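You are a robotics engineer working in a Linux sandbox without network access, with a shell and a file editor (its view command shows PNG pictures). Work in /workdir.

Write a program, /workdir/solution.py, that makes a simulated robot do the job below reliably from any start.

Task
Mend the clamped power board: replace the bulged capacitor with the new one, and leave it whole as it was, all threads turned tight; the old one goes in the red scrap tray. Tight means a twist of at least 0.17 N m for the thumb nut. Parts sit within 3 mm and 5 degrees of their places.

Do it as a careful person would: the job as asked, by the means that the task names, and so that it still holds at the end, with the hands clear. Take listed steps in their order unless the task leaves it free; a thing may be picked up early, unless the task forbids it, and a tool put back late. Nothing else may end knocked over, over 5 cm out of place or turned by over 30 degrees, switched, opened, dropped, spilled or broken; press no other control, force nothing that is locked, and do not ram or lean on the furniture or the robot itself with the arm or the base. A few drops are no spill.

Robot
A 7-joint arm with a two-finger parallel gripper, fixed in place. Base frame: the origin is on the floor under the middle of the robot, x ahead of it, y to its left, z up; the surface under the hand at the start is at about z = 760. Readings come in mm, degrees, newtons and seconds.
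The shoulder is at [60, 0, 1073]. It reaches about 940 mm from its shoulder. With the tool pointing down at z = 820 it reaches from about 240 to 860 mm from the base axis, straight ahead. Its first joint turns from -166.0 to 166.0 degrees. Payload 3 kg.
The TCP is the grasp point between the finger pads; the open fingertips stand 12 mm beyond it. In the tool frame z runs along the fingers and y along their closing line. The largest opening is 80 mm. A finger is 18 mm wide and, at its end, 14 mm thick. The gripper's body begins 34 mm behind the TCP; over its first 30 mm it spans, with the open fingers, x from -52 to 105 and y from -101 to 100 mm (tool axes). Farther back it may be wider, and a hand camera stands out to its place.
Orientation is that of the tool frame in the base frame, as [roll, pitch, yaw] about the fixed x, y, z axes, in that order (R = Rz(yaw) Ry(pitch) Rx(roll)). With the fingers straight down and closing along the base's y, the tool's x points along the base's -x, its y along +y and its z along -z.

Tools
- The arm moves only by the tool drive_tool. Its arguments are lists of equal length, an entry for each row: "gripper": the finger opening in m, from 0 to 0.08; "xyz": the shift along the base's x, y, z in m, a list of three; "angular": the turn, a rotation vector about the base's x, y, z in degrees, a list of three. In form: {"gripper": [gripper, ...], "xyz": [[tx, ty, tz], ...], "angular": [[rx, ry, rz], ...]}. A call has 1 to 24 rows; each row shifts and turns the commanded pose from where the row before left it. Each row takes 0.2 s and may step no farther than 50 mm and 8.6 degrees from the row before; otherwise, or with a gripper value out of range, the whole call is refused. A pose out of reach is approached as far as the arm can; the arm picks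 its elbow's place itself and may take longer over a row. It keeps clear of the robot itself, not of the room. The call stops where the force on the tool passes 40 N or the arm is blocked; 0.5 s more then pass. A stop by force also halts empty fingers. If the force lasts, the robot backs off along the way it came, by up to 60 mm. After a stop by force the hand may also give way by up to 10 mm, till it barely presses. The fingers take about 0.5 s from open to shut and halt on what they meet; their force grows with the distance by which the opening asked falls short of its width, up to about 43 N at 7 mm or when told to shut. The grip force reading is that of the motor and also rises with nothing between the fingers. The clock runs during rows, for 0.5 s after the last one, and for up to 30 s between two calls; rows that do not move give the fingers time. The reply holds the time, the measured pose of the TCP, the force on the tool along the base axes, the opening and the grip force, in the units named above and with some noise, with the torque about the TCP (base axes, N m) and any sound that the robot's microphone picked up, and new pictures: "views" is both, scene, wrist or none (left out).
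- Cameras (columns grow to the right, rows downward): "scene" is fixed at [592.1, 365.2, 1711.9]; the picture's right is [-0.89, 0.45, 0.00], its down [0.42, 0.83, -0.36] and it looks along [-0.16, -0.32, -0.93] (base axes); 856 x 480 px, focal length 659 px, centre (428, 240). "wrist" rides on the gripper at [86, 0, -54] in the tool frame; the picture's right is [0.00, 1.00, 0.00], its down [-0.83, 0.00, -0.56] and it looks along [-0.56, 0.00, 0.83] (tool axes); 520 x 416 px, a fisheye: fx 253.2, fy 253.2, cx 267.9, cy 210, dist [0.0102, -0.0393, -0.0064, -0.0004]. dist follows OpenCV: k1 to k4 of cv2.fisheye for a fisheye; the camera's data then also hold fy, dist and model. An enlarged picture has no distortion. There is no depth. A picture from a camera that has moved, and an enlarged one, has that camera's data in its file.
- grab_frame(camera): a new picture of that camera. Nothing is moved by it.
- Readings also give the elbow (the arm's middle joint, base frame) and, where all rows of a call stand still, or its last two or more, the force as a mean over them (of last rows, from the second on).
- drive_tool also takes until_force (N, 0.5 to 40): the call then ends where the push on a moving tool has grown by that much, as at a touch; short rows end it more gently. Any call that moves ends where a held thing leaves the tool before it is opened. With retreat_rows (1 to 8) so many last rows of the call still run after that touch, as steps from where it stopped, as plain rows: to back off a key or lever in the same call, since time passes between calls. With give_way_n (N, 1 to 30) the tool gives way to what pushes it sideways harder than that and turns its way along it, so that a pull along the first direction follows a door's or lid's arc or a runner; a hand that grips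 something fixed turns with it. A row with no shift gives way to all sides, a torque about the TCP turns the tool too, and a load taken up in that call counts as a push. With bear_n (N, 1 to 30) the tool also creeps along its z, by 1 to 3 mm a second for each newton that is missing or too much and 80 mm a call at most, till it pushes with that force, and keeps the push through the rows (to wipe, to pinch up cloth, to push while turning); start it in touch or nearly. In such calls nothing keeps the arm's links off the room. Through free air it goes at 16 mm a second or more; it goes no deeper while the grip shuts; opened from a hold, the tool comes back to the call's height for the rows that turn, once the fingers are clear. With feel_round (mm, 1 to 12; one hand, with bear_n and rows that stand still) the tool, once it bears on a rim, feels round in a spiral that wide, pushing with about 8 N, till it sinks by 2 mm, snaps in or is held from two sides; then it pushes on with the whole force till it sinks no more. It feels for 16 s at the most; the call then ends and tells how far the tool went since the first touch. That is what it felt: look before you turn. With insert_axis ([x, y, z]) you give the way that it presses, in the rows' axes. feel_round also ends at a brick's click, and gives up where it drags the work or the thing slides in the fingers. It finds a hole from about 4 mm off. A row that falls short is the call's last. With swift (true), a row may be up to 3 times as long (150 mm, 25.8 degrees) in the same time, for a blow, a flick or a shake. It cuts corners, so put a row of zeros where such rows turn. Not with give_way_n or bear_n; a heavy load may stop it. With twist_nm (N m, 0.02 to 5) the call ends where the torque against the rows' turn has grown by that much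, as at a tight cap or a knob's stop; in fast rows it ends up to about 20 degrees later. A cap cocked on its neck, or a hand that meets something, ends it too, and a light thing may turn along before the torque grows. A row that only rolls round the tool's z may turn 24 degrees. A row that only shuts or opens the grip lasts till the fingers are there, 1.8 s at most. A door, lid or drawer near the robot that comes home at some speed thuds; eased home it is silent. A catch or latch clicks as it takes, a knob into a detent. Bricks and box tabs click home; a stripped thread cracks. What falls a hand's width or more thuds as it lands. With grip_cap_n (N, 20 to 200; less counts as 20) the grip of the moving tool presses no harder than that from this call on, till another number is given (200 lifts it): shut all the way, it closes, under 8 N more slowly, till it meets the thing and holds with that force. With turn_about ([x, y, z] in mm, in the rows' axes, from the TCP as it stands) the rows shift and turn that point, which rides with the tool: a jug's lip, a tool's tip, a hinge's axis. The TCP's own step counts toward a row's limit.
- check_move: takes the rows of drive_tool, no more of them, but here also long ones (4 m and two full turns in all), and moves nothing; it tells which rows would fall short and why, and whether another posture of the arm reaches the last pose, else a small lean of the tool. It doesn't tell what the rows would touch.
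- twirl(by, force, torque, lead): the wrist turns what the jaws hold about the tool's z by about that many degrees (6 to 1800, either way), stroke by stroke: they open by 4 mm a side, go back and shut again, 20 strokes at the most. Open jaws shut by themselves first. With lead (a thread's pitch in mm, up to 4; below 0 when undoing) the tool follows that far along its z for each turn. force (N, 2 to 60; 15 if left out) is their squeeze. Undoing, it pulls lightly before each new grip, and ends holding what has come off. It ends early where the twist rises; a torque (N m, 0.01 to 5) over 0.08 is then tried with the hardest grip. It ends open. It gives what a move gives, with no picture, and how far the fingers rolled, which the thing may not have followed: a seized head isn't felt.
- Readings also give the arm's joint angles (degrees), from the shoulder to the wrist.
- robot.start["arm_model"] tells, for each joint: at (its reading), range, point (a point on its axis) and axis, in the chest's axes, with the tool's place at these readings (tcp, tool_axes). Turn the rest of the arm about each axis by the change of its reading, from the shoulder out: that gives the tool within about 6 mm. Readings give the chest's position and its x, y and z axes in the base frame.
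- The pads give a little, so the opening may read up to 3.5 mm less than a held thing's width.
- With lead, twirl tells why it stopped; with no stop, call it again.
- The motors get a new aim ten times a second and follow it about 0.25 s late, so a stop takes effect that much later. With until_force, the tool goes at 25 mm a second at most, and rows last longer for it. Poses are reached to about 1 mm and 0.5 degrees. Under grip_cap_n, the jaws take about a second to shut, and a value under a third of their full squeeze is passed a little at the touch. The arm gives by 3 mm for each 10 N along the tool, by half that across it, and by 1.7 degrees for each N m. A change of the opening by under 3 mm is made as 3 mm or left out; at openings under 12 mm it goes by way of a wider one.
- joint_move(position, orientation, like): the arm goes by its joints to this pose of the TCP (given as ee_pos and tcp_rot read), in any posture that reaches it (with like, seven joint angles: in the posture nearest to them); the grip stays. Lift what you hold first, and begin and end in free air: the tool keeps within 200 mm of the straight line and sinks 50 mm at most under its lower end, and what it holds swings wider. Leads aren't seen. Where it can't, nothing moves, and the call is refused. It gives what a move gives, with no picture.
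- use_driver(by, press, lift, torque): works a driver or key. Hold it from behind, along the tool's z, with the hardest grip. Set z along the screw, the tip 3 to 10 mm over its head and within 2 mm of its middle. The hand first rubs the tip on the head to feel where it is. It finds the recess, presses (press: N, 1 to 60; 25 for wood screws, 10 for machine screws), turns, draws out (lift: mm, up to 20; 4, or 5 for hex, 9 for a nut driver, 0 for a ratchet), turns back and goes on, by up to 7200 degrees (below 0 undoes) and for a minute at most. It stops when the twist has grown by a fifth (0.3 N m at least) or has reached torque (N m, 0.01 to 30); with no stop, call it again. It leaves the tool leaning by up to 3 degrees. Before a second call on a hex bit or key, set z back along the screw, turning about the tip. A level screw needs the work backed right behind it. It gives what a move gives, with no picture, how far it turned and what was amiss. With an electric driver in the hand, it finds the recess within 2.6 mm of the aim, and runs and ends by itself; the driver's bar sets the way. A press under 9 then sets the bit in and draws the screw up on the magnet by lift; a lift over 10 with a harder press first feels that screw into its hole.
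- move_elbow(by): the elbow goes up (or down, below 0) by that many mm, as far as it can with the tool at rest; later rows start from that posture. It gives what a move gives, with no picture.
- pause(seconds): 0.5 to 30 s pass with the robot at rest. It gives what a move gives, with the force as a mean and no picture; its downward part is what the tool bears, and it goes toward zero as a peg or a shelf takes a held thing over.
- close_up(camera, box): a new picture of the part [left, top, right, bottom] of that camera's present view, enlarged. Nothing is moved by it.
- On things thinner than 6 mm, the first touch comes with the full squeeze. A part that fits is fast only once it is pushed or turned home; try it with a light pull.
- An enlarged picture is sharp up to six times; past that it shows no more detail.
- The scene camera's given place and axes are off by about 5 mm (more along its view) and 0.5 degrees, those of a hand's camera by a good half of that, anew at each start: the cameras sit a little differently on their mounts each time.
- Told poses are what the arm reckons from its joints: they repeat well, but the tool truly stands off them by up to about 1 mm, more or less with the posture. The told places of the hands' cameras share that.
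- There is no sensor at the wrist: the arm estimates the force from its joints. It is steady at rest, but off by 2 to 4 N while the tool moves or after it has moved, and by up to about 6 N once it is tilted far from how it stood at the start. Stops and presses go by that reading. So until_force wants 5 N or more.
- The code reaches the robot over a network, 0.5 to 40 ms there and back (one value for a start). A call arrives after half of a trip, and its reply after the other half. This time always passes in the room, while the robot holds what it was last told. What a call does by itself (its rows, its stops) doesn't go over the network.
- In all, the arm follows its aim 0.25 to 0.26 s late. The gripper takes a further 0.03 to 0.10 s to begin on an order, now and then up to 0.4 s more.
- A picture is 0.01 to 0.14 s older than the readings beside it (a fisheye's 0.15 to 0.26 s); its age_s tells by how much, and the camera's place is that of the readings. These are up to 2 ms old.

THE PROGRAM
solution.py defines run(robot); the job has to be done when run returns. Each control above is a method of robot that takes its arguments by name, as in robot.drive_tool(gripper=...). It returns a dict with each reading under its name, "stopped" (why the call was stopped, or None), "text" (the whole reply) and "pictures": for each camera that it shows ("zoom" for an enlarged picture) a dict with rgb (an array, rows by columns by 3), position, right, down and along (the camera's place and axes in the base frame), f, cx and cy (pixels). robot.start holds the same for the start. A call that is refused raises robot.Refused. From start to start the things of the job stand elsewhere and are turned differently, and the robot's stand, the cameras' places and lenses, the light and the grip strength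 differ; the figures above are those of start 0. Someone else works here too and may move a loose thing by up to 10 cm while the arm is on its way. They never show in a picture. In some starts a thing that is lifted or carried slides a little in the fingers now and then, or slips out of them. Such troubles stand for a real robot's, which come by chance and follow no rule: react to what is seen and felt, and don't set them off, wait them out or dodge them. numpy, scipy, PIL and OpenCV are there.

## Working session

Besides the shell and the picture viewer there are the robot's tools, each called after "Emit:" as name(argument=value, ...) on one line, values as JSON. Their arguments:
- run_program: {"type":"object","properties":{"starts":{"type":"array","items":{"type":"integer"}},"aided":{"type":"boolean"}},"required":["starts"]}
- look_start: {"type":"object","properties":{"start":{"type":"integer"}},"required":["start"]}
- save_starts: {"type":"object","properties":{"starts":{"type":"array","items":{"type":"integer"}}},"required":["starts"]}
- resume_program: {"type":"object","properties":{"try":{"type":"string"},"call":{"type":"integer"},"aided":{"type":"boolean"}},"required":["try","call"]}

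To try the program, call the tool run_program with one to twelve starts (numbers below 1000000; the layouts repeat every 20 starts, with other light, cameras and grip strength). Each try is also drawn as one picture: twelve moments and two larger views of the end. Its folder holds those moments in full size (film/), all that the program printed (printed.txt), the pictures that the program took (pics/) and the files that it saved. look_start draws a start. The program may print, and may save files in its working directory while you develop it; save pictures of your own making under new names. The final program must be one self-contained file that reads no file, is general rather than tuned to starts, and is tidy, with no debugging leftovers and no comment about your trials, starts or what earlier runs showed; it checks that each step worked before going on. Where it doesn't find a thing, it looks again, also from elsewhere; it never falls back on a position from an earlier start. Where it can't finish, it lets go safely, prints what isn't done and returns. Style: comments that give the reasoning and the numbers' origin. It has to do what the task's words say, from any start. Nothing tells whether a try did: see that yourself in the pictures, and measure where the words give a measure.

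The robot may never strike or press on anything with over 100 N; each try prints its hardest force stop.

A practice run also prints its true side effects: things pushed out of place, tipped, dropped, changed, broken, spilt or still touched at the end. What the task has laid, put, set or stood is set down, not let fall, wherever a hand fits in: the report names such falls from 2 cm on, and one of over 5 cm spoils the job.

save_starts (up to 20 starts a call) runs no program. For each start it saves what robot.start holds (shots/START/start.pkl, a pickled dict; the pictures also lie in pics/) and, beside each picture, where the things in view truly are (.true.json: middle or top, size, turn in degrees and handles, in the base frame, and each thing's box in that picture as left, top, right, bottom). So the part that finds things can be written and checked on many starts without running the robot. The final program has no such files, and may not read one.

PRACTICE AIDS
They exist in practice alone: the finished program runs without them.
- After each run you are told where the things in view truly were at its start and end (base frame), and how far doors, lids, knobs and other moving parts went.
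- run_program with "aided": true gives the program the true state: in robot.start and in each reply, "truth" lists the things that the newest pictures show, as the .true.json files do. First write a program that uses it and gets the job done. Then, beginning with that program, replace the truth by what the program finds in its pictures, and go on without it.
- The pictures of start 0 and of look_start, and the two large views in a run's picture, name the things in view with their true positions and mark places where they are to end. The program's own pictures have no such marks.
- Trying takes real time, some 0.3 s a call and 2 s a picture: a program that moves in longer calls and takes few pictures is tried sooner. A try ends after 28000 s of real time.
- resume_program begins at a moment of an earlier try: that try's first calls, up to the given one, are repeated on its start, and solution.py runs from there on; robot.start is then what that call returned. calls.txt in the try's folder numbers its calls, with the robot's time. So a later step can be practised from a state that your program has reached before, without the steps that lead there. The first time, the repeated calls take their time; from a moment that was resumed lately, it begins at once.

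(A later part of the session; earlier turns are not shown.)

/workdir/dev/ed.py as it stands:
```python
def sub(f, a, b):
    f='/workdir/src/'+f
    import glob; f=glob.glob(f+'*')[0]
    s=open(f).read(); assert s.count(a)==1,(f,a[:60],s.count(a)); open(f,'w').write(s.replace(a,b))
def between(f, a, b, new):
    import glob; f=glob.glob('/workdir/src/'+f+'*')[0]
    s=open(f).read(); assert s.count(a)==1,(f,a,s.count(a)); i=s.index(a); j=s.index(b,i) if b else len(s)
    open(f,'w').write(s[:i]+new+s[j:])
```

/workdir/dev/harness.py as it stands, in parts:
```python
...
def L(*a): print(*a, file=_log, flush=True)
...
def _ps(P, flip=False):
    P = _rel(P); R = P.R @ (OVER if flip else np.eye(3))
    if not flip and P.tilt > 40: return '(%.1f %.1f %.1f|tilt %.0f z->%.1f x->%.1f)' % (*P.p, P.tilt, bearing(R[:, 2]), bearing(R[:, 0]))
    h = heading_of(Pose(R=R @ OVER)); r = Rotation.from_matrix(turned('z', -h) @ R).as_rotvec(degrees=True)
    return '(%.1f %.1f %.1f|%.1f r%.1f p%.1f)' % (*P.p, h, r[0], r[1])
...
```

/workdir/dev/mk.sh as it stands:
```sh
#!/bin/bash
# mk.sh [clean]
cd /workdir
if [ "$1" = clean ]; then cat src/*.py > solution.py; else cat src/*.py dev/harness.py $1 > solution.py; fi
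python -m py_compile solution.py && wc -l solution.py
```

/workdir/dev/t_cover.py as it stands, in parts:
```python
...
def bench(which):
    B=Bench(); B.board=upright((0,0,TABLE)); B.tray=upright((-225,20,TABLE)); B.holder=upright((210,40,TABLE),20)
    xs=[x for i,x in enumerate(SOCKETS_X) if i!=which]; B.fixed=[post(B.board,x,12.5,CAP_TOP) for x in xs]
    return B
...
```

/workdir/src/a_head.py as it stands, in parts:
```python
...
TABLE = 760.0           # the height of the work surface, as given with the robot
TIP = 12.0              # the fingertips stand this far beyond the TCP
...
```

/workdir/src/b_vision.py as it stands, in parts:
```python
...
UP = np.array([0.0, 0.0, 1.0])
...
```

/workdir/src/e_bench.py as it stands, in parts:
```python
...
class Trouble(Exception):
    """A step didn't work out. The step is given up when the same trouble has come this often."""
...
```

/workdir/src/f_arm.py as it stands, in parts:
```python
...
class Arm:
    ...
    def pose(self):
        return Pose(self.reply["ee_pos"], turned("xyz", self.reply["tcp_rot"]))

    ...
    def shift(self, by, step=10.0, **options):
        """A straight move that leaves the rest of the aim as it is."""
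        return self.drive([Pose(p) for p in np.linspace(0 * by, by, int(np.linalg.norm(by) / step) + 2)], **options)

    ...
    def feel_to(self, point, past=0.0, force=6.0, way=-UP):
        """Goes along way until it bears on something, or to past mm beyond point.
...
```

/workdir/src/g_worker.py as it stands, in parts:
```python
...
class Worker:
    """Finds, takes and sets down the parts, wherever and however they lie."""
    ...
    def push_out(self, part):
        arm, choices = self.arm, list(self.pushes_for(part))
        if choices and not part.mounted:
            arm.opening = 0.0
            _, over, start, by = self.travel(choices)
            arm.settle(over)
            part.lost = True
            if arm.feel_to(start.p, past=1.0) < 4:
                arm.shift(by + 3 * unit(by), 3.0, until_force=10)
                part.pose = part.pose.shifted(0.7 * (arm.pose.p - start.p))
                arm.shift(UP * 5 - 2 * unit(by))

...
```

```bash
cd /workdir; cat src/f_arm.py src/e_bench.py
```

```text
# ---------------------------------------------------------------- the arm

class Arm:
    """Moves, grips and looks. Each move starts from the measured pose, so errors don't add up."""

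    def __init__(self, robot):
        self.robot, self.reply = robot, robot.start
        self.model = robot.start["arm_model"]
        self.chest = Pose(robot.start["chest position"], np.transpose(robot.start["chest axes"]))
        self.shoulder = self.chest(self.model["point"][0])
        self.mid_roll = np.mean(self.model["range"][-1])
        self.opening = min(80.0, robot.start["width"])
        self.held = None
        self.still = True
        self.lens = View(robot.start["pictures"]["wrist"])
        self.mount = self.pose.inverse() * self.lens.told
        self.mount_error = np.zeros(6)

    @property
    def pose(self):
        return Pose(self.reply["ee_pos"], turned("xyz", self.reply["tcp_rot"]))

    def pose_at(self, angles):
        """The tool's pose at these joint angles."""
        model, chain = self.model, self.chest
        for at, point, axis, angle in zip(model["at"], model["point"], model["axis"], angles):
            R = Rotation.from_rotvec(np.multiply(axis, angle - at), degrees=True).as_matrix()
            chain = chain * Pose(point - R @ point, R)
        return chain * Pose(model["tcp"], np.transpose(model["tool_axes"]))

    def turn_to(self, goal):
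        """The turn about the vertical that leads to goal, and how far the last joint is from the
        middle of its range there. That joint takes up the turn against the arm's swing, and as
        its range is under a full turn, only one way round will do."""
        now = self.pose
        swing = wrap(bearing(goal.p - self.shoulder) - bearing(now.p - self.shoulder))
        unturned = self.reply["joint angles"][-1] + swing - self.mid_roll
        roll = wrap(unturned - heading_of(goal) + heading_of(now))
        return unturned - roll, abs(roll)

    def strain(self, goal):
        """A cost for coming near the last joint's ends (164 degrees from the middle), or for a
        wrist that is close to the robot's body or far out. The arm is stretched at about 805 mm."""
        roll, radius = self.turn_to(goal)[1], np.hypot(*(goal((0, 0, -WRIST)) - self.shoulder)[:2])
        return (0.005 * roll + 0.25 * max(0, roll - 120)
                + 0.1 * max(0, 330 - radius, radius - 690) + 0.5 * max(0, radius - 805))

    def path(self, start, goal, step):
        """Poses along a straight line, no more than step mm or a quarter as many degrees apart."""
        turn = self.turn_to(goal)[0]
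        lean = Rotation.from_matrix(turned("z", -turn) @ goal.R @ start.R.T).as_rotvec(degrees=True)
        n = int(max(np.linalg.norm(goal.p - start.p), 4 * (abs(turn) + np.linalg.norm(lean))) / step) + 1
        return [Pose(start.p + t * (goal.p - start.p),
                     turned("z", t * turn) @ Rotation.from_rotvec(t * lean, degrees=True).as_matrix() @ start.R)
                for t in np.linspace(0, 1, n + 1)]

    def rows(self, poses):
        pairs = list(zip(poses, poses[1:]))
        return {"gripper": [self.opening / 1000] * len(pairs), "xyz": [((b.p - a.p) / 1000).tolist() for a, b in pairs],
                "angular": [Rotation.from_matrix(b.R @ a.R.T).as_rotvec(degrees=True).tolist() for a, b in pairs]}

    def reaches(self, poses):
        return "every row is in reach" in self.robot.check_move(**self.rows([self.pose, *poses]))["text"]

    def note(self, reply):
        self.reply, part = reply, self.held
        # The pads give, so the opening reads up to 3.5 mm less than the held width.
        if part and (reply["width"] < part.hold.width - 5 or "left the tool" in (reply["stopped"] or "")):
            part.pose, part.lost, part.fell = self.pose * part.in_hand, True, True
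            self.held, self.still = None, False
            raise Trouble(f"the {part.name} slipped out of the fingers")

    def drive(self, poses, rest=0, **options):
        """Runs the rows from pose to pose, then rest rows of standing still. True if a touch ended it."""
        self.still = len(poses) == 1 or rest >= 3
        poses = poses + poses[-1:] * rest
        for first in range(0, len(poses) - 1, 24):
            self.note(self.robot.drive_tool(**self.rows(poses[first:first + 25]), views="none", **options))
            if self.reply["stopped"]:
                self.still = False
                if "until_force" in options:
                    return True
                raise Blocked(f"the arm was stopped ({self.reply['stopped']})")
        return False

    def go(self, goal, step=32.0, rest=0):
        self.drive(self.path(self.pose, goal, step), rest)
        if np.linalg.norm(self.pose.p - goal.p) > 6:
            raise Blocked("a pose was out of reach")

    def settle(self, goal):
        """Goes to goal and trims away what friction in the joints leaves over."""
        for _ in range(3):
            self.go(goal, 20.0, rest=3)
            miss = goal.inverse()(self.pose.p)
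            if np.hypot(*miss[:2]) < 0.4 and goal.gap_to(self.pose)[1] < 0.4:
                break

    def shift(self, by, step=10.0, **options):
        """A straight move that leaves the rest of the aim as it is."""
        return self.drive([Pose(p) for p in np.linspace(0 * by, by, int(np.linalg.norm(by) / step) + 2)], **options)

    def rise_to(self, z, **options):
        if z > self.pose.p[2] + 2:
            self.shift(UP * (z - self.pose.p[2]), 25.0, **options)

    def feel_to(self, point, past=0.0, force=6.0, way=-UP):
        """Goes along way until it bears on something, or to past mm beyond point.
        Gives how far short of point it ended."""
        short = (point - self.pose.p) @ way
        for _ in range(3):
            before = self.reply["wrist_force"] @ way
            touched = self.shift(way * (short + past), 4.0 if short > 40 else 2.0, until_force=force)
            short = (point - self.pose.p) @ way
            # The force is an estimate that jumps in motion; a true touch at the wrong place holds.
            if not touched or short < 1.5 or before - self.reply["wrist_force"] @ way > 0.6 * force:
                break
        return short

    def grip(self, opening, **options):
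        self.opening = opening
        self.drive([Pose()], rest=2, **options)

    def keep_elbow_up(self):
        """Turns of the hand make the elbow drift aside, which brings the forearm down toward tall things."""
        for _ in range(2):
            aside = unit(np.cross(UP, self.pose((0, 0, -WRIST)) - self.shoulder))
            if abs((self.reply["elbow"] - self.shoulder) @ aside) > 60:
                self.still = False
                self.note(self.robot.move_elbow(by=300))

    def by_joints(self, goal, like):
        """Goes to goal by the joints, into the posture nearest to like. False if there is no such way."""
        angles = Rotation.from_matrix(goal.R).as_euler("xyz", degrees=True)
        try:
            reply = self.robot.joint_move(position=goal.p.tolist(), orientation=angles.tolist(), like=list(map(float, like)))
        except self.robot.Refused:
            return False
        self.still = False
        self.note(reply)
        return True

    def usual_posture(self, goal):
        """The elbow on top, and the hand pointing down from about the shoulder's height."""
        toward = bearing(goal.p - self.shoulder)
        return [toward, -10, 0, 130, 0, 58, self.mid_roll + wrap(toward - heading_of(goal) + 180 - self.mid_roll)]

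    def turn_wrist_back(self):
        """In a leaning hold the wrist may turn over and run into its stops. Only short moves
        by the joints get it out of there. The shoulder lifts the hand first."""
        now = np.array(self.reply["joint angles"])
        if abs(now[4]) > 100:
            lifted, usual = now - (0, 25, 0, 0, 0, 0, 0), [*self.usual_posture(self.pose)[:6], self.mid_roll]
            for angles in (*np.linspace(now, lifted, 4)[1:], *np.linspace(lifted, usual, 17)[1:]):
                self.by_joints(self.pose_at(angles), angles)

    def unwind(self, goal):
        """Goes to goal by the joints, into the usual posture. If there is no such way, it goes
        straight there. Both ends have to be in free air."""
        for radius in (480, 410, 380, None):
            if self.by_joints(goal, self.usual_posture(goal)):
                return
            side = bearing(self.pose.p - self.shoulder) % 360
            if radius is None or not 105 < side < 200:
                return self.go(goal)
            # The camera's mast stands at the left rear. An arm that lies round it has to swing back first.
            place = polar(radius, side + 30, self.pose.p[2]) + (*self.shoulder[:2], 0)
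            self.drive(self.path(self.pose, hand_at(place, heading_of(self.pose) + 30), 32.0))

    def twirl(self, **options):
        """Gives why it stopped and how far the fingers rolled."""
        self.still = False
        self.note(self.robot.twirl(**options))
        return self.reply["stopped"] or "", abs(self.reply.get("fingers rolled", 0.0))

    def steady(self):
        # A picture is a quarter second old, and the arm needs about a second to come to rest.
        if not self.still:
            self.drive([Pose()], rest=2)

    def look(self):
        self.steady()
        return View(self.robot.grab_frame(camera="wrist")["pictures"]["wrist"], self.mount_error)

    def look_at(self, point, radius):
        """A close-up of a ball of this radius round point."""
        self.steady()
        self.lens.camera = (self.pose * self.mount).nudged(self.mount_error)
        size = np.array(self.lens.rgb.shape[1::-1])
        # Past sixfold there is no more detail.
        half = np.clip(radius * self.lens.focal[0] / np.linalg.norm(point - self.lens.camera.p), size[0] / 12, 200)
        middle = np.clip(self.lens.project(point), half, size - half)
        box = [int(v) for v in (*(middle - half), *(middle + half))]
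        return View(self.robot.close_up(camera="wrist", box=box)["pictures"]["zoom"], self.mount_error)


# ---------------------------------------------------------------- parts, and room for the hand

class Trouble(Exception):
    """A step didn't work out. The step is given up when the same trouble has come this often."""
    patience = 6


class Blocked(Trouble):
    """The arm didn't get where it was sent."""


class Missing(Trouble):
    """A whole search of the table found nothing."""
    patience = 3


class Solid:
    """A box, or a cylinder along z, given by two corners in a frame."""

    def __init__(self, frame, low, high, cylinder=False):
        self.into = (frame * Pose(np.add(low, high) / 2)).inverse()
        self.half, self.cylinder = np.subtract(high, low) / 2, cylinder

    def gaps(self, points):
        """Each point's distance from it; below 0 inside."""
        local = np.abs(self.into(points))
        if self.cylinder:
            local[..., 0], local[..., 1] = np.hypot(local[..., 0], local[..., 1]), 0.0
        out = local - self.half
        return np.linalg.norm(np.maximum(out, 0), axis=-1) + np.minimum(out.max(axis=-1), 0)


def post(frame, x, radius, top):
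    return Solid(frame, (x - radius, -radius, 0), (x + radius, radius, top), cylinder=True)


# The hand in the tool frame. The task gives its outer bounds; the rest is measured in pictures.
# The points lie so close together that a stud can't pass between them.
HAND = np.vstack([grid(np.linspace(-20, 20, 6), np.linspace(-101, 101, 25), (-34,)),                 # body
                  *(grid((-x, x), np.linspace(-101, 101, 25), (z,))
                    for z, x in zip(range(-42, -111, -8), (24, 28, *[31] * 7))),
                  grid((-53, -46, -39), np.linspace(-16, 16, 5), range(-47, -84, -9)),               # a box behind it
                  grid(np.linspace(30, 98, 11), np.linspace(-15, 15, 5), (-50,)),                    # camera
                  grid((108.5,), np.linspace(-15, 15, 5), (-58, -67)),
                  *(ring(min(100, -6 - 0.6 * z), (z,), 40) for z in range(-110, -241, -13))])        # wrist


def hand_points(width, play=0.0):
    """Points on the hand, and on the way that its fingers go as they shut to width from play mm wider."""
    side = (width + play) / 2
    fingers = [grid((-9, -3, 3, 9), np.outer((-1, 1), side + np.array(out)).ravel(), zs)
               for out, zs in (((-play / 2, 0, 7, 14), (TIP, 3, -6)), ((20,), (-15,)), ((27,), (-24,)))]
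    return np.vstack([*fingers, HAND])


# A way to take a part: the tool in the part's frame, the width between the pads, and what it is
# good for: "fitting" (straight from above), "raising" (a lying capacitor) or just "moving".
# It is "unknown" once the part has slid out of place.
Hold = namedtuple("Hold", "tool width cost use")


class Part:
    """A loose part. In the fitting hold the fingertips reach depth past its middle. Other holds
    may be slid along it. pose is where it was last seen or left, home where it belongs."""

    def __init__(self, name, shape, size, depth, slides, pins=0.0):
        self.name, self.shape, self.depth, self.slides = name, shape, depth, slides
        length, self.width, self.height = size
        self.round, self.two_faced = length == self.width, not pins
        self.low = np.array([-length / 2, -self.width / 2, -self.height - pins])
        self.high = np.array([length / 2, self.width / 2, 0.0])
        self.middle = (self.low + self.high) / 2
        if self.round:
            self.points = np.vstack([ring(length / 2, (0, -self.height)), ring(6, self.low[2:], 4)])
        else:
            self.points = grid(np.linspace(-length, length, 30) / 2, (self.low[1], self.high[1]), (0, -self.height))
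        # A right fit gets more of the outline than this. The bar's sides match wherever it is slid to.
        self.least_share = 0.47 if self.round else 0.62
        self.pose = self.home = self.spot = self.hold = self.in_hand = None
        self.mounted, self.lost, self.missed, self.fell = True, False, False, False

    def solid(self, pose):
        return Solid(pose, self.low, self.high, self.round)

    def laid(self, R, place):
        """Its pose with the attitude R, its middle over place and its lowest point at place's height."""
        return Pose([*(place - R @ self.middle)[:2], place[2] - (self.points @ R[2]).min()], R)

    def on_top(self, pose):
        """The pose, raised if it would reach into the table."""
        return pose.shifted(UP * max(0.0, TABLE - pose(self.points)[:, 2].min()))

    def overturned(self, pose):
        """The same body with its ends swapped."""
        return pose * Pose((0, 0, -self.height), OVER)

    def slack(self, pose, shift, height, tilt, turn):
        """A fit's slack as it lies on something, whichever of its axes is the steepest.
        The bar lies on one of its faces, so its roll is left as it is."""
        steep = np.arange(3) == np.argmax(np.abs(pose.R[2]))
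        return np.r_[np.where(steep, height, shift), np.where(steep, turn, tilt) * (self.round, 1, 1)]

    def fit(self, views, pose, *slack, **options):
        return Fit(views, self.shape, pose, self.slack(pose, *slack), **options)

    def shaken(self, views, fit):
        """A fit can catch on the wrong one of two near edges. It is begun again from a little
        way off to each side, for as long as that makes it better."""
        steps = np.diag((4, 4, 4, 10, 10, 0)) if self.round else np.vstack(
            [np.diag((5, 4, 4, 0, 3, 0)), np.outer(range(15, 91, 15), np.eye(6)[0])])
        steps = steps[steps.any(axis=1)]
        for _ in range(4):
            other = best_of(self.fit(views, fit.pose.nudged(step), 3, 4, 6, 6) for step in (*steps, *-steps))
            if other.share < fit.share + 0.01:
                break
            fit = other
        return fit

    def named_anew(self, pose):
        """Of all the frames that describe the same body, the one that the holds are made for:
        top face up, y level if it lies on its side, and else x as near to its old way as can be."""
        if self.two_faced and pose.tilt > 90:
            pose = self.overturned(pose)
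        z = pose.R[:, 2]
        if not self.round:
            return pose * upright((0, 0, 0), 180 * (pose.R[:, 0] @ self.pose.R[:, 0] < 0))
        y = unit(np.cross(UP, z) if 45 < pose.tilt < 135 else np.cross(z, self.home.R[:, 0]))
        return Pose(pose.p, np.column_stack([np.cross(y, z), y, z]))

    def attitudes(self, yaw):
        """Ways in which it may have come to rest: on a face, on its side, or propped up."""
        if not self.round:
            return [turned("xyz", (roll, pitch, yaw + turn))
                    for roll, pitch, turn in product((0, 90), (0, 8, -8, 16, -16), (0, 4, -4))]
        lying = [(90, turn) for turn in range(0, 180 if self.two_faced else 360, 15)]
        propped = [(25, turn) for turn in range(0, 360, 60)]
        return [turned("yz", angles) for angles in [(0, yaw)] + [(180, yaw)] * (not self.two_faced) + lying + propped]

    def holds(self, pose):
        """The holds at this pose in which the hand comes from above and the fingers close about level."""
        # A capacitor's body has 14 flats; the pads go on two of them.
        spins = np.arange(0, 360, 180 if not self.round else 15 if self.two_faced else 360 / 14)
        sides = [(turned("z", spin), self.width, 2 * abs(np.sin(np.radians(spin)))) for spin in spins]
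        sides += [(turned("x", roll), -self.low[2], 0 if self.two_faced else 12) for roll in (90, -90)]
        # At the bar the hand stands a little toward the camera, which then sees the nearer hole.
        asides = (0, 6, -6) if self.round else (5,)
        for (R, width, cost), pitch in product(sides, range(-180, 180, 15)):
            R = R @ turned("y", pitch) @ OVER
            across, down = pose.R[2] @ R[:, 1], -pose.R[2] @ R[:, 2]
            if abs(across) > 0.45 or down < 0.8:
                continue
            slides = [slide for slide in self.slides if abs(slide @ R[:, 1]) < 1]
            for slide, depth, aside in product(slides, (7.0, 4.5, 1.5, -1.5), asides):
                tool, use = Pose(self.middle + slide, R) * Pose((aside, 0, depth - TIP)), "moving"
                touch = self.touch(pose, tool) if self.round and width == self.width else 8 + depth
                if width == self.width and aside == asides[0]:
                    if (pitch, depth) == (0, self.depth) and not any(slide):
                        use = "fitting"
                    elif (pitch, depth, slide[2]) == (-60, 4.5, 10):
                        use = "raising"
                if touch >= 5:
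                    off_middle = 0.1 * np.linalg.norm(slide) + abs(aside - asides[0])
                    yield Hold(tool, width, cost + 30 * (1 - down) + off_middle + max(0, 12 - touch) - 0.3 * depth, use)

    def touch(self, pose, tool):
        """The length of the line along which a pad, 18 mm wide, touches a cylinder. A lying one would
        squirt out of fingertips that barely pass its middle, and none may reach up to the gripper's body."""
        x, _, z = tool.inverse()(np.outer(np.arange(0.5 - self.height, 0), UP)).T
        return np.sum((np.abs(x) < 9) & (z < TIP - 4 * (45 < pose.tilt < 135))) * (z.min() > -24)


class Bench:
    """What is known of the things on the table."""

    def __init__(self):
        # Taken at these depths, a nut or the bar leaves the fingertips 2.5 mm over the table,
        # and a capacitor in its socket leaves the gripper's body 7 mm over the studs.
        cap, ends = (CAP_WIDTH, CAP_WIDTH, CAP_HEIGHT), grid((0,), (0,), (0, 10, -8, 16, 21, -15))
        self.nuts = [Part("thumb nut", nut_shape, (NUT_WIDTH, NUT_WIDTH, NUT_HEIGHT), 4.5, grid((0,), (0,), (0, 7, -7)))
                     for _ in range(2)]
        self.bar = Part("bar", bar_shape, (BAR_LENGTH, BAR_WIDTH, BAR_HEIGHT), 1.5, grid(np.arange(-40, 41, 10), (0,)))
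        self.old = Part("bulged capacitor", cap_shape, cap, 1.5, ends, PIN_LENGTH)
        self.new = Part("new capacitor", cap_shape, cap, 1.5, ends, PIN_LENGTH)
        self.new.mounted = False
        self.parts = [*self.nuts, self.bar, self.old, self.new]
        self.board = self.holder = self.tray = self.plan = self.wood = None
        self.fixed = []

    def solids(self, but=None):
        """All that stands on the table, but for one part."""
        if self.board is None:
            return []
        solids = [Solid(self.board, (x0, y0, 0), (x1, y1, top)) for x0, x1, y0, y1, top in FIXTURES]
        solids += [post(self.board, x, 5.0, STUD_TOP) for x in (-STUD_X, STUD_X)] + self.fixed
        solids += [part.solid(part.pose) for part in self.parts if part is not but and part.pose and not part.lost]
        # The holder and the tray, whose walls are 3 mm thick, are placed to about 3 mm.
        if self.holder:
            x, y = np.divide(HOLDER_SIDES, 2) + 3
            solids += [Solid(self.holder, (-x, -y, 0), (x, y, HOLDER_TOP))]
        if self.tray:
            x, y = np.divide(TRAY_SIDES, 2) + 3
            walls = [(-x, -y, x, 9 - y), (-x, y - 9, x, y), (-x, -y, 9 - x, y), (x - 9, -y, x, y)]
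            solids += [Solid(self.tray, (x0, y0, 0), (x1, y1, TRAY_RIM)) for x0, y0, x1, y1 in walls]
            solids += [Solid(self.tray, (-x, -y, 0), (x, y, TRAY_FLOOR))]
        return solids

    @staticmethod
    def gaps(points, solids):
        return np.min([points[..., 2] - TABLE] + [solid.gaps(points) for solid in solids], axis=0)

    def room(self, tool, width, play, solids):
        """The room round the open hand, counted up to 10 mm; -inf if it would touch on its way in.
        The fingertips are meant to come close to what a part lies on, so they only have to clear."""
        points = hand_points(width, play)
        gaps = self.gaps(tool(points), solids)
        if gaps.min() < 1.5 or self.gaps(tool(points - (0, 0, 25)), solids).min() < 1.5:
            return -np.inf
        return min(10.0, gaps[points[:, 2] < TIP].min())

    def over_board(self, part):
        x0, x1, y0, y1, _ = FIXTURES[0]
        return Solid(self.board, (x0, y0, 0), (x1, y1, 200)).gaps(part.pose(part.points)).min() < 10

    def in_tray(self, part):
        local = self.tray.inverse()(part.pose(part.points))
        return np.all(2 * np.abs(local[:, :2]) < np.add(TRAY_SIDES, 4)) and local[:, 2].min() < TRAY_FLOOR + 6

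    def free_space(self, part):
        """A function that tells, for points on the table, how far the bare wood reaches round them."""
        plan = self.plan
        others = self.solids(part) + [other.solid(other.spot) for other in self.parts if other.spot and other is not part]
        free = cv2.distanceTransform(np.pad(self.wood, 1).astype(np.uint8), cv2.DIST_L2, 5)[1:-1, 1:-1] * plan.cell
        free = np.minimum(free, np.min([solid.gaps(plan.points + UP * 4) for solid in others], axis=0))

        def at(points):
            cells = np.round((points - plan.points[0, 0])[..., :2] / plan.cell).astype(int).clip(0, len(free) - 1)
            return free[cells[..., 1], cells[..., 0]]
        return at
```

```bash
cd /workdir; cat dev/harness.py; cat dev/x_flip.py; cat dev/lg.sh
```

```text
# ======== DEV HARNESS ========
import pickle as _pk, traceback as _tb, sys as _sys, os as _os, time as _time, glob as _glob
np.set_printoptions(suppress=True, precision=2, linewidth=220)
_log = open('log.txt', 'w'); _st = dict(n=0, job=None, truth={}, hook=None, calls=0, now={})
def L(*a): print(*a, file=_log, flush=True)
_skip = ('_who','call','drive','__init__','run','_run0','<lambda>','<module>','<listcomp>','fitinit','<genexpr>','work_on','_work','_best','best_of','_measure','picture_of','_wrap')
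def _who():
    names = [f.name for f in _tb.extract_stack()[::-1] if f.filename == _who.__code__.co_filename and f.name not in _skip]
    return '<'.join(names)[:46]
def _rel(P):
    j = _st['job']
    return j.bench.board.inverse() * P if j and j.bench.board else P
def _ps(P, flip=False):
    P = _rel(P); R = P.R @ (OVER if flip else np.eye(3))
    if not flip and P.tilt > 40: return '(%.1f %.1f %.1f|tilt %.0f z->%.1f x->%.1f)' % (*P.p, P.tilt, bearing(R[:, 2]), bearing(R[:, 0]))
    h = heading_of(Pose(R=R @ OVER)); r = Rotation.from_matrix(turned('z', -h) @ R).as_rotvec(degrees=True)
    return '(%.1f %.1f %.1f|%.1f r%.1f p%.1f)' % (*P.p, h, r[0], r[1])
def _tr(t):
    c = t.get('centre') or t.get('top'); P = _rel(upright(c, t.get('yaw', 0)))
    return '%s(%.0f %.0f %.0f|%.0f t%s)' % (t['name'][:14], *P.p, P.yaw, t.get('tilt'))
def _elbow(m, r):
    T = Pose(); pts = []
    for a, p, ax, q in zip(m['at'], m['point'], m['axis'], r['joint angles']):
        p = np.array(p); pts.append(T(p)); R = Rotation.from_rotvec(np.array(ax) * (q - a), degrees=True).as_matrix(); T = T * Pose(p - R @ p, R)
    c = np.array(r['chest position']); pts = [p + c for p in pts]
    sh, w, e = pts[1], pts[5], np.array(r['elbow']); j = _st['job']; gap = 0
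    if j and j.bench.board:
        x0, x1, y0, y1, top = FIXTURES[-1]; gap = Solid(j.bench.board, (x0, y0, 0), (x1, y1, top)).gaps(np.linspace(e, w, 20)).min()
    return 'E%+.0f g%.0f' % ((e - sh) @ unit(np.cross(UP, w - sh)), gap)
class _Spy:
    def __init__(s, r): s.r = r; s.start = r.start; s.Refused = r.Refused
    def __getattr__(s, name):
        f = getattr(s.r, name)
        def call(**k):
            if _st['hook'] and name == 'drive_tool':
                r = _st['hook'](s, k)
                if r is not None: return r
            _st['n'] += 1; n = _st['n']
            try: r = f(**k)
            except s.Refused as e: L(n, '!!! REFUSED', name, _who(), e); raise
            if name in ('grab_frame', 'close_up'):
                pic = list(r['pictures'].values())[0]; pic['n'] = n; a = _st['job'].arm; b = _st['job'].bench.board
                ok, enc = cv2.imencode('.png', pic['rgb'][:, :, ::-1])
                _pk.dump(dict(pic={**pic, 'rgb': enc}, p=a.pose.p, R=a.pose.R, err=a.mount_error, who=_who(), board=(b.p, b.R) if b else None, truth=r.get('truth')), open('v%04d.pkl' % n, 'wb'))
                L(n, name, _who())
            elif name == 'check_move':
                if 'every row' not in r['text']: L(n, 'CHECK', _who(), r['text'][:230].replace('\n', ' '))
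            elif 'ee_pos' in r:
                ex = {x: r[x] for x in r if x in ('heard', 'fingers rolled')}
                L(n, 't%.0f' % r['time'], _who(), _ps(Pose(r['ee_pos'], turned('xyz', r['tcp_rot'])), True), 'F', r['wrist_force'], 'w', r['width'], r['gripper_force'], 'q7', r['joint angles'][-1] if name != 'twirl' else r['joint angles'], _elbow(s.start['arm_model'], r), ex or '', (r['stopped'] or '')[:110])
            for t in r.get('truth', []):
                if any(w in t['name'] for w in ('nut', 'bar', 'capac', 'tray')):
                    key = (t['name'], tuple(t.get('centre', ())), t.get('yaw'), t.get('tilt'))
                    if key not in _st['truth']: _st['truth'][key] = 1; L('      TRUTH', _tr(t))
            return r
        return call
def _show(s, tag=''):
    if not s.outlines: L('      FIT none'); return s
    h = _st['job'].arm.pose * Pose(R=OVER); q = h.inverse() * s.pose
    L('      FIT', tag, s.shape.__name__, [o.view.data.get('n') for o in s.outlines], _ps(s.pose), 'd', s.pose.p - s.guess.p, 'hand', q.p, '%.2f' % s.share, {str(k): round(float(v), 2) for k, v in sorted(s.shares.items())})
    for o in s.outlines:
        im = np.ascontiguousarray(o.view.data['rgb'][:, :, ::-1])
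        for p in Outline(o.view, s.shape, s.pose).pixels: cv2.circle(im, (int((p[0] - .5) * 16), int((p[1] - .5) * 16)), 14, (0, 255, 0), -1, cv2.LINE_AA, 4)
        cv2.imwrite('f%04d.jpg' % o.view.data.get('n', 0), im)
    return s
_fit0 = Fit.__init__
def fitinit(s, views, shape, guess, *a, **k):
    s.shape, s.guess = shape, guess; _fit0(s, views, shape, guess, *a, **k)
Fit.__init__ = fitinit
_best0 = best_of
def _best(fits):
    f = _best0(fits)
    return f if _tb.extract_stack()[-2].name == 'shaken' else _show(f)
best_of = _best
_m0 = Worker.measure
def _measure(s, *a, **k): return _show(_m0(s, *a, **k))
Worker.measure = _measure
def _note(cls, name, text):
    f = getattr(cls, name)
    def _wrap(s, *a, **k):
        t = _time.process_time(); r = f(s, *a, **k); L('    >>', name, text(s, r, *a), 'cpu %.1f' % (_time.process_time() - t)); return r
    setattr(cls, name, _wrap)
_note(Worker, 'find', lambda s, r, p: p.name + ' ' + _ps(p.pose) + ' mid ' + str(_rel(p.pose)(p.middle)))
_note(Worker, 'recognise', lambda s, r, p, at: '%s at %s -> %s' % (p.name, _ps(at), r and _ps(r)))
_note(Worker, 'take', lambda s, r, p, *a: '%s %s w%s tool %s %s' % (p.name, p.hold.use, p.hold.width, p.hold.tool.p, Rotation.from_matrix(p.hold.tool.R @ OVER).as_rotvec(degrees=True)))
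_note(Worker, 'check_hold', lambda s, r, p: 'off nominal %.1f mm %.1f deg' % p.in_hand.gap_to(p.hold.tool.inverse()))
_note(Worker, 'tip_over', lambda s, r, p, *a: r)
_note(Worker, 'park', lambda s, r, p: p.name + _ps(p.pose))
_rep0 = Worker.__init__
def _repinit(s, r): _st['job'] = s; _rep0(s, r)
Worker.__init__ = _repinit
_tr0 = Trouble.__init__
def _trinit(s, *a): L('!!! TROUBLE', *a); Exception.__init__(s, *a)
Trouble.__init__ = _trinit
def _save(j, name):
    _pk.dump(dict(bench=j.bench, overviews=[(p, v.data, v.told.inverse() * v.camera) for p, v in j.overviews], err=j.arm.mount_error, opening=j.arm.opening, n=_st['n']), open(name, 'wb'))
_fw0 = find_wood
def find_wood(view, board):
    plan, wood = _fw0(view, board); im = plan.rgb[::-1, :, ::-1].copy(); im2 = im.copy(); im2[~wood[::-1]] = (255, 0, 255)
    cv2.imwrite('wood.png', np.hstack([im, im2]).astype(np.uint8)); return plan, wood
_w0 = Repair.work_on
def _work(s, part, *a):
    L('==== STEP', part.name, a[1].__name__, 'after call', _st['n'])
    return _w0(s, part, *a)
Repair.work_on = _work
_run0 = run
def run(robot):
    try: _run0(_Spy(robot))
    finally:
        j = _st['job']; b = j.bench; L('mount', j.arm.mount_error, 'board', b.board and (b.board.p, b.board.yaw), 'spot', b.bar.spot and _ps(b.bar.spot), 'cpu', _time.process_time())

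# ---- practice only: turns a nut over once, so that it has to be turned back
_so0 = Repair.screw_on; _fl = set()
def _so(s, nut):
    if s.is_on_stud(nut) and id(nut) not in _fl:
        _fl.add(id(nut)); L('INJECT flip'); return s.turn_over(nut)
    return _so0(s, nut)
Repair.screw_on = _so
#!/bin/bash
# lg.sh rundir pattern count [nth]
f=$(ls -d /workdir/runs/$1* | head -1)/log.txt
n=$(grep -n -- "$2" $f | sed -n "${4:-1}p" | cut -d: -f1)
sed -n "$n,+$3p" $f | grep -v ' close_up \| grab_frame \| steady<' | grep -v "${X:-zzzz}" | sed 's/stopped in row/row/; s/the force on the tool changed by as much as was asked.*/touch/; s/<travel//; s/go<settle/settle/; s/shift<feel_to/feel/' | cut -c1-${W:-210}
```

```bash
cd /workdir; cat > dev/x_push.py <<'EOF'

# ---- practice only: pushes / drags each parked part once before it is taken
_tk0 = Worker.take; _pf0 = Worker.pushes_for; _pu = dict(seen={}, mode=None)
def _pf(s, part):
    top = part.pose(part.points)[:, 2].max()
    c = [c for c in _pf0(s, part) if (c[2].p[2] - TIP > top - 3) == (_pu['mode'] == 'drag')]
    L('PUSH choices', _pu['mode'], len(c))
    return c
def _tk(s, part, *a):
    k = _pu['seen'].get(id(part), 0)
    if not part.mounted and part.pose(part.points)[:, 2].min() < TABLE + 3 and k < 2 and part is not s.bench.new:
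        _pu['seen'][id(part)] = k + 1; _pu['mode'] = ('push', 'drag')[k]
        L('INJECT', _pu['mode'], part.name, _ps(part.pose)); s.push_out(part); L('INJECT done', _ps(part.pose))
        raise Trouble('pushed ' + _pu['mode'])
    return _tk0(s, part, *a)
Worker.take = _tk; Worker.pushes_for = _pf
EOF
dev/mk.sh dev/x_push.py
```

```text
1869 solution.py
```

Emit:
run_program(starts=[2021], aided=true)

```text
start 2021: the program ran to its end; ended at 1912 s after 716 calls; force stops 0; side effects: none; picture: runs/063_start2021/film.png
truly, at the start (base frame, mm): hold-down bar middle [220.0, 410.0, 830.0], turned 0.0 degrees; new capacitor middle [476.0, 484.0, 785.0], turned 16.0 degrees; thumb nut middle [126.0, 410.0, 841.0], turned 0.0 degrees; thumb nut middle [314.0, 410.0, 841.0], turned 0.0 degrees; bulged capacitor middle [220.0, 410.0, 806.0], turned 0.0 degrees; scrap top [-5.0, 430.0, 764.0], turned 0.0 degrees
truly, at the end (base frame, mm): hold-down bar middle [221.0, 410.0, 830.0], turned 0.0 degrees; new capacitor middle [220.0, 410.0, 806.0], turned 0.0 degrees; thumb nut middle [126.0, 410.0, 841.0], turned -164.0 degrees; thumb nut middle [314.0, 410.0, 841.0], turned -93.0 degrees; bulged capacitor middle [-6.0, 399.0, 776.0], turned -1.0 degrees; scrap top [-5.0, 430.0, 764.0], turned 0.0 degrees; red scrap tray middle [-5.0, 430.0, 775.0], turned 0.0 degrees; small drawer marked SALVAGE middle [-2.0, 662.0, 967.0], slid to 0.0 (shut 0.0, open 110.0); small drawer marked FEET middle [110.0, 662.0, 967.0], slid to 0.0 (shut 0.0, open 110.0); small parts cabinet middle [110.0, 655.0, 884.0], turned 180.0 degrees; small drawer marked RESISTORS middle [222.0, 662.0, 967.0], slid to 0.0 (shut 0.0, open 110.0)
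truly, parts that move: small drawer marked RESISTORS slides from 0 (shut) to 110 (open) mm: 0 at the start, 0 to 0 on the way, 0 at the end; small drawer marked FEET slides from 0 (shut) to 110 (open) mm: 0 at the start, 0 to 0 on the way, 0 at the end; small drawer marked SALVAGE slides from 0 (shut) to 110 (open) mm: 0 at the start, 0 to 0 on the way, 0 at the end
Trying again: the new capacitor slipped out of the fingers.
Trying again: the new capacitor isn't where it was a moment ago.
Trying again: pushed push.
Trying again: pushed drag.
Trying again: pushed push.
Trying again: pushed drag.
Trying again: pushed push.
Trying again: pushed drag.
The board is mended.
```

```bash
cd /workdir; grep -n "INJECT\|PUSH\|push_out\|>> find\|TROUBLE" runs/063_start2021/log.txt | cut -c1-200 | tail -70
```

```text
522:INJECT push bar (140.5 -95.5 8.3|0.3 r0.3 p0.0)
523:PUSH choices push 46
524:424 t1030 go<travel<push_out<_tk<fetch<lay_bar (140.3 -76.7 112.0|-89.8 r0.2 p-0.1) F [2.0, -1.1, -0.9] w 0.0 27.4 q7 -42.9 E+3 g314  
525:425 t1034 shift<feel_to<travel<push_out<_tk<fetch<lay_ba (140.6 -76.4 50.1|-89.8 r0.2 p-0.1) F [0.4, -0.6, 0.0] w 0.0 27.0 q7 -45.0 E+8 g304  
526:426 t1035 go<settle<push_out<_tk<fetch<lay_bar (140.3 -76.5 50.1|-89.8 r0.2 p-0.1) F [0.4, -0.7, 0.1] w 0.0 27.1 q7 -45.0 E+8 g304  
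527:427 t1039 shift<feel_to<push_out<_tk<fetch<lay_bar (140.2 -77.1 13.8|-89.8 r0.2 p-0.1) F [0.7, 0.9, 1.2] w 0.0 26.7 q7 -47.4 E+10 g302  
528:428 t1043 shift<push_out<_tk<fetch<lay_bar (140.2 -120.0 14.1|-89.9 r0.2 p-0.1) F [1.1, 1.6, 0.2] w 0.0 27.7 q7 -51.4 E+8 g339  
530:429 t1044 shift<push_out<_tk<fetch<lay_bar (140.5 -118.6 19.0|-89.8 r0.2 p-0.1) F [1.4, 0.8, 0.0] w 0.0 27.8 q7 -51.0 E+8 g339  
531:INJECT done (140.3 -125.7 7.5|0.3 r0.3 p0.0)
532:!!! TROUBLE pushed push
547:    >> find bar (140.7 -136.1 8.3|-0.4 r0.1 p-0.1) mid [ 140.69 -136.09    4.34] cpu 19.9
549:INJECT drag bar (140.7 -136.1 8.3|-0.4 r0.1 p-0.1)
550:PUSH choices drag 0
551:INJECT done (140.7 -136.1 8.3|-0.4 r0.1 p-0.1)
552:!!! TROUBLE pushed drag
559:    >> find bar (140.7 -136.7 8.4|-0.3 r0.1 p-0.1) mid [ 140.72 -136.65    4.4 ] cpu 0.4
610:    >> find bar (0.4 -0.5 74.4|0.1 r0.1 p-0.1) mid [ 0.42 -0.48 70.4 ] cpu 0.6
621:    >> find thumb nut (200.9 -10.7 14.3|-90.0 r0.2 p0.2) mid [200.95 -10.67   7.28] cpu 0.5
623:INJECT push thumb nut (200.9 -10.7 14.3|-90.0 r0.2 p0.2)
624:PUSH choices push 83
625:497 t1186 go<travel<push_out<_tk<fetch<screw_on (201.9 18.6 112.1|-0.1 r-0.3 p0.1) F [1.1, 0.6, -0.1] w 0.0 27.0 q7 -126.6 E-14 g240  
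626:498 t1190 shift<feel_to<travel<push_out<_tk<fetch<screw_ (201.4 18.5 50.0|-0.4 r-0.3 p0.1) F [1.2, -0.2, 0.6] w 0.0 26.9 q7 -125.5 E-13 g231  
627:499 t1191 go<settle<push_out<_tk<fetch<screw_on (201.5 18.4 49.9|0.1 r0.2 p0.3) F [1.3, 0.2, 0.0] w 0.0 27.3 q7 -126.5 E-15 g232  
628:500 t1193 go<settle<push_out<_tk<fetch<screw_on (200.2 18.1 50.8|0.1 r0.0 p-0.3) F [1.8, 0.7, -0.1] w 0.0 27.5 q7 -125.5 E-14 g232  
629:501 t1194 go<settle<push_out<_tk<fetch<screw_on (201.2 18.3 49.7|0.1 r0.2 p0.3) F [1.7, 0.9, -0.3] w 0.0 27.4 q7 -126.5 E-14 g233  
630:502 t1198 shift<feel_to<push_out<_tk<fetch<screw_on (201.1 18.1 14.0|0.1 r0.2 p0.3) F [0.7, 0.6, 0.3] w 0.0 27.2 q7 -125.5 E-16 g233  
631:503 t1203 shift<push_out<_tk<fetch<screw_on (200.9 -53.6 13.7|0.1 r0.2 p0.3) F [1.2, 1.4, -0.9] w 0.0 27.5 q7 -131.4 E-12 g295  
633:504 t1207 shift<push_out<_tk<fetch<screw_on (201.0 -95.6 13.7|0.1 r0.2 p0.3) F [1.5, 2.0, -0.8] w 0.0 28.0 q7 -134.5 E-12 g332  
635:505 t1207 shift<push_out<_tk<fetch<screw_on (200.9 -94.1 18.5|0.1 r0.2 p0.3) F [0.9, 1.0, -0.5] w 0.0 27.0 q7 -134.4 E-11 g331  
636:INJECT done (201.0 -90.5 13.2|-90.0 r0.2 p0.2)
637:!!! TROUBLE pushed push
652:    >> find thumb nut (198.7 -120.7 14.3|-90.0 r-0.4 p-0.1) mid [ 198.66 -120.7     7.28] cpu 12.1
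654:INJECT drag thumb nut (198.7 -120.7 14.3|-90.0 r-0.4 p-0.1)
655:PUSH choices drag 52
656:522 t1263 go<travel<push_out<_tk<fetch<screw_on (198.3 -121.3 112.1|-90.0 r0.3 p-0.3) F [2.4, 0.4, -0.5] w 0.0 26.7 q7 -52.0 E+6 g351  
657:523 t1266 shift<feel_to<travel<push_out<_tk<fetch<screw_ (198.6 -121.1 58.2|-90.3 r0.3 p-0.3) F [1.6, 0.9, -0.5] w 0.0 27.5 q7 -55.2 E+14 g340  
658:524 t1268 go<settle<push_out<_tk<fetch<screw_on (198.5 -120.9 59.4|-89.7 r0.1 p0.2) F [1.5, 0.6, -1.1] w 0.0 26.9 q7 -56.6 E+12 g341  
659:525 t1269 go<settle<push_out<_tk<fetch<screw_on (198.5 -120.8 59.6|-90.2 r-0.2 p0.0) F [1.2, 0.5, -1.2] w 0.0 26.9 q7 -56.2 E+12 g340  
660:526 t1273 shift<feel_to<push_out<_tk<fetch<screw_on (199.1 -120.8 27.0|-90.2 r-0.2 p0.0) F [0.3, 0.8, -0.2] w 0.0 27.1 q7 -57.8 E+14 g337  stopped in row 19: the force on the tool changed by as mu
662:527 t1274 shift<feel_to<push_out<_tk<fetch<screw_on (199.2 -120.7 27.0|-90.2 r-0.2 p0.0) F [-0.1, 0.7, -0.6] w 0.0 27.0 q7 -57.7 E+13 g337  stopped in row 2: the force on the tool changed by as mu
664:528 t1276 shift<feel_to<push_out<_tk<fetch<screw_on (199.3 -120.6 27.0|-90.2 r-0.2 p0.0) F [-0.2, 0.8, -0.6] w 0.0 27.4 q7 -57.7 E+12 g337  stopped in row 2: the force on the tool changed by as mu
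665:529 t1278 shift<push_out<_tk<fetch<screw_on (199.0 -143.6 27.4|-90.2 r-0.1 p0.1) F [0.3, 2.1, -0.7] w 0.0 27.9 q7 -60.1 E+13 g357  
667:530 t1278 shift<push_out<_tk<fetch<screw_on (198.1 -142.1 32.0|-90.2 r-0.1 p0.0) F [0.9, 1.1, -1.2] w 0.0 27.1 q7 -59.5 E+12 g355  
668:INJECT done (199.0 -136.7 16.4|-90.0 r-0.4 p-0.1)
669:!!! TROUBLE pushed drag
684:    >> find thumb nut (199.5 -124.3 14.3|-90.0 r0.2 p-0.2) mid [ 199.57 -124.32    7.27] cpu 10.0
731:    >> find thumb nut (94.2 -0.1 94.6|-90.0 r0.1 p0.1) mid [94.23 -0.05 87.59] cpu 0.4
766:    >> find thumb nut (94.0 -0.3 88.6|-90.0 r0.1 p0.1) mid [94.   -0.32 81.56] cpu 0.7
777:    >> find thumb nut (-59.1 -96.7 14.6|-90.0 r0.1 p0.1) mid [-59.14 -96.73   7.58] cpu 0.6
779:INJECT push thumb nut (-59.1 -96.7 14.6|-90.0 r0.1 p0.1)
780:PUSH choices push 17
781:615 t1575 go<travel<push_out<_tk<fetch<screw_on (-65.4 -74.3 112.1|-74.8 r-0.2 p-0.1) F [1.3, -1.0, 0.0] w 0.0 25.2 q7 -32.4 E+3 g330  
782:616 t1578 shift<feel_to<travel<push_out<_tk<fetch<screw_ (-64.4 -73.8 51.4|-75.1 r-0.2 p0.0) F [1.3, -0.8, 0.7] w 0.0 24.6 q7 -30.4 E-2 g324  
783:617 t1580 go<settle<push_out<_tk<fetch<screw_on (-65.5 -74.3 50.7|-75.1 r-0.2 p0.0) F [1.8, -0.6, 0.3] w 0.0 24.9 q7 -30.2 E-2 g324  
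784:618 t1581 go<settle<push_out<_tk<fetch<screw_on (-65.6 -74.4 50.7|-75.1 r0.3 p0.1) F [1.4, -0.5, 0.3] w 0.0 25.1 q7 -28.6 E-1 g326  
785:619 t1582 go<settle<push_out<_tk<fetch<screw_on (-65.0 -73.6 49.8|-75.1 r-0.2 p0.0) F [0.0, -0.8, 0.9] w 0.0 24.6 q7 -30.1 E-3 g323  
786:620 t1586 shift<feel_to<push_out<_tk<fetch<screw_on (-65.1 -73.2 14.0|-75.1 r-0.2 p0.0) F [2.8, -0.4, -0.1] w 0.0 24.2 q7 -28.1 E-2 g324  
787:621 t1590 shift<push_out<_tk<fetch<screw_on (-54.6 -115.8 14.1|-75.1 r-0.2 p0.0) F [0.7, 1.3, -0.7] w 0.0 24.5 q7 -31.0 E-1 g365  
789:622 t1591 shift<push_out<_tk<fetch<screw_on (-55.1 -113.7 18.5|-75.0 r-0.2 p-0.1) F [1.0, -0.3, -1.4] w 0.0 24.4 q7 -30.9 E-2 g363  
790:INJECT done (-51.7 -126.1 13.6|-90.0 r0.1 p0.1)
791:!!! TROUBLE pushed push
811:    >> find thumb nut (-48.0 -135.6 14.3|-90.0 r0.1 p0.3) mid [ -48.   -135.59    7.27] cpu 9.7
813:INJECT drag thumb nut (-48.0 -135.6 14.3|-90.0 r0.1 p0.3)
814:PUSH choices drag 0
815:INJECT done (-48.0 -135.6 14.3|-90.0 r0.1 p0.3)
816:!!! TROUBLE pushed drag
823:    >> find thumb nut (-48.0 -136.2 14.3|-90.0 r0.1 p0.1) mid [ -48.03 -136.14    7.32] cpu 0.8
870:    >> find thumb nut (-94.0 -0.8 94.3|-90.0 r0.1 p0.1) mid [-93.96  -0.75  87.33] cpu 0.7
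902:    >> find thumb nut (-94.1 -0.5 87.8|-90.0 r0.1 p0.1) mid [-94.06  -0.53  80.82] cpu 0.8
913:    >> find bulged capacitor (-225.9 4.5 17.2|tilt 89 z->88.9 x->88.9) mid [-226.26  -15.96   16.75] cpu 0.7
```

```bash
cd /workdir; python - <<'EOF'
exec(open('dev/ed.py').read())
sub('g_', """            if arm.feel_to(start.p, past=1.0) < 4:
                arm.shift(by + 3""", """            if arm.feel_to(start.p, past=1.0) < 4:
                # After a touch the hand barely presses, which wouldn't do for dragging.
                arm.shift(UP * (start.p[2] - arm.pose.p[2]))
                arm.shift(by + 3""")
EOF
sed -i "s/_pu\['mode'\] = ('push', 'drag')\[k\]/_pu['mode'] = 'drag'/; s/and k < 2 and/and k < 1 and/" dev/x_push.py; dev/mk.sh dev/x_push.py
```

```text
1871 solution.py
```

Emit:
run_program(starts=[2022,2023], aided=true)

```text
start 2022: the program ran to its end; ended at 1402 s after 501 calls; force stops 0; side effects: none; picture: runs/064_start2022/film.png
truly, at the start (base frame, mm): hold-down bar middle [587.0, 205.0, 830.0], turned -45.0 degrees; new capacitor middle [781.0, 34.0, 785.0], turned -30.0 degrees; thumb nut middle [520.0, 272.0, 841.0], turned -45.0 degrees; thumb nut middle [653.0, 139.0, 841.0], turned -45.0 degrees; bulged capacitor middle [587.0, 205.0, 806.0], turned -45.0 degrees; scrap top [442.0, 378.0, 764.0], turned -45.0 degrees; red scrap tray middle [442.0, 378.0, 775.0], turned -45.0 degrees
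truly, at the end (base frame, mm): hold-down bar middle [587.0, 205.0, 830.0], turned -45.0 degrees; new capacitor middle [587.0, 205.0, 806.0], turned -45.0 degrees; thumb nut middle [520.0, 272.0, 841.0], turned 115.0 degrees; thumb nut middle [653.0, 139.0, 841.0], turned -112.0 degrees; bulged capacitor middle [428.0, 362.0, 776.0], turned -45.0 degrees; scrap top [442.0, 378.0, 764.0], turned -45.0 degrees; red scrap tray middle [442.0, 378.0, 775.0], turned -45.0 degrees; small parts cabinet middle [682.0, 456.0, 884.0], turned 135.0 degrees
Trying again: pushed drag.
Trying again: pushed drag.
Trying again: pushed drag.
The board is mended.

start 2023: the program ran to its end; ended at 1430 s after 517 calls; force stops 0; side effects: none; picture: runs/064_start2023/film.png
truly, at the start (base frame, mm): hold-down bar middle [481.0, 311.0, 830.0], turned -45.0 degrees; new capacitor middle [668.0, 221.0, 785.0], turned -57.0 degrees; thumb nut middle [414.0, 378.0, 841.0], turned -45.0 degrees; thumb nut middle [547.0, 245.0, 841.0], turned -45.0 degrees; bulged capacitor middle [481.0, 311.0, 806.0], turned -45.0 degrees; scrap top [336.0, 484.0, 764.0], turned -45.0 degrees; red scrap tray middle [336.0, 484.0, 775.0], turned -45.0 degrees; small parts cabinet middle [576.0, 562.0, 884.0], turned 135.0 degrees
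truly, at the end (base frame, mm): hold-down bar middle [481.0, 311.0, 830.0], turned -45.0 degrees; new capacitor middle [481.0, 311.0, 806.0], turned -45.0 degrees; thumb nut middle [414.0, 378.0, 841.0], turned 168.0 degrees; thumb nut middle [547.0, 245.0, 841.0], turned -146.0 degrees; bulged capacitor middle [318.0, 469.0, 776.0], turned -45.0 degrees; scrap top [336.0, 485.0, 764.0], turned -45.0 degrees; red scrap tray middle [336.0, 485.0, 775.0], turned -45.0 degrees; small parts cabinet middle [576.0, 562.0, 884.0], turned 135.0 degrees
Trying again: the thumb nut slipped out of the fingers.
Trying again: pushed drag.
Trying again: pushed drag.
Trying again: pushed drag.
The board is mended.
```

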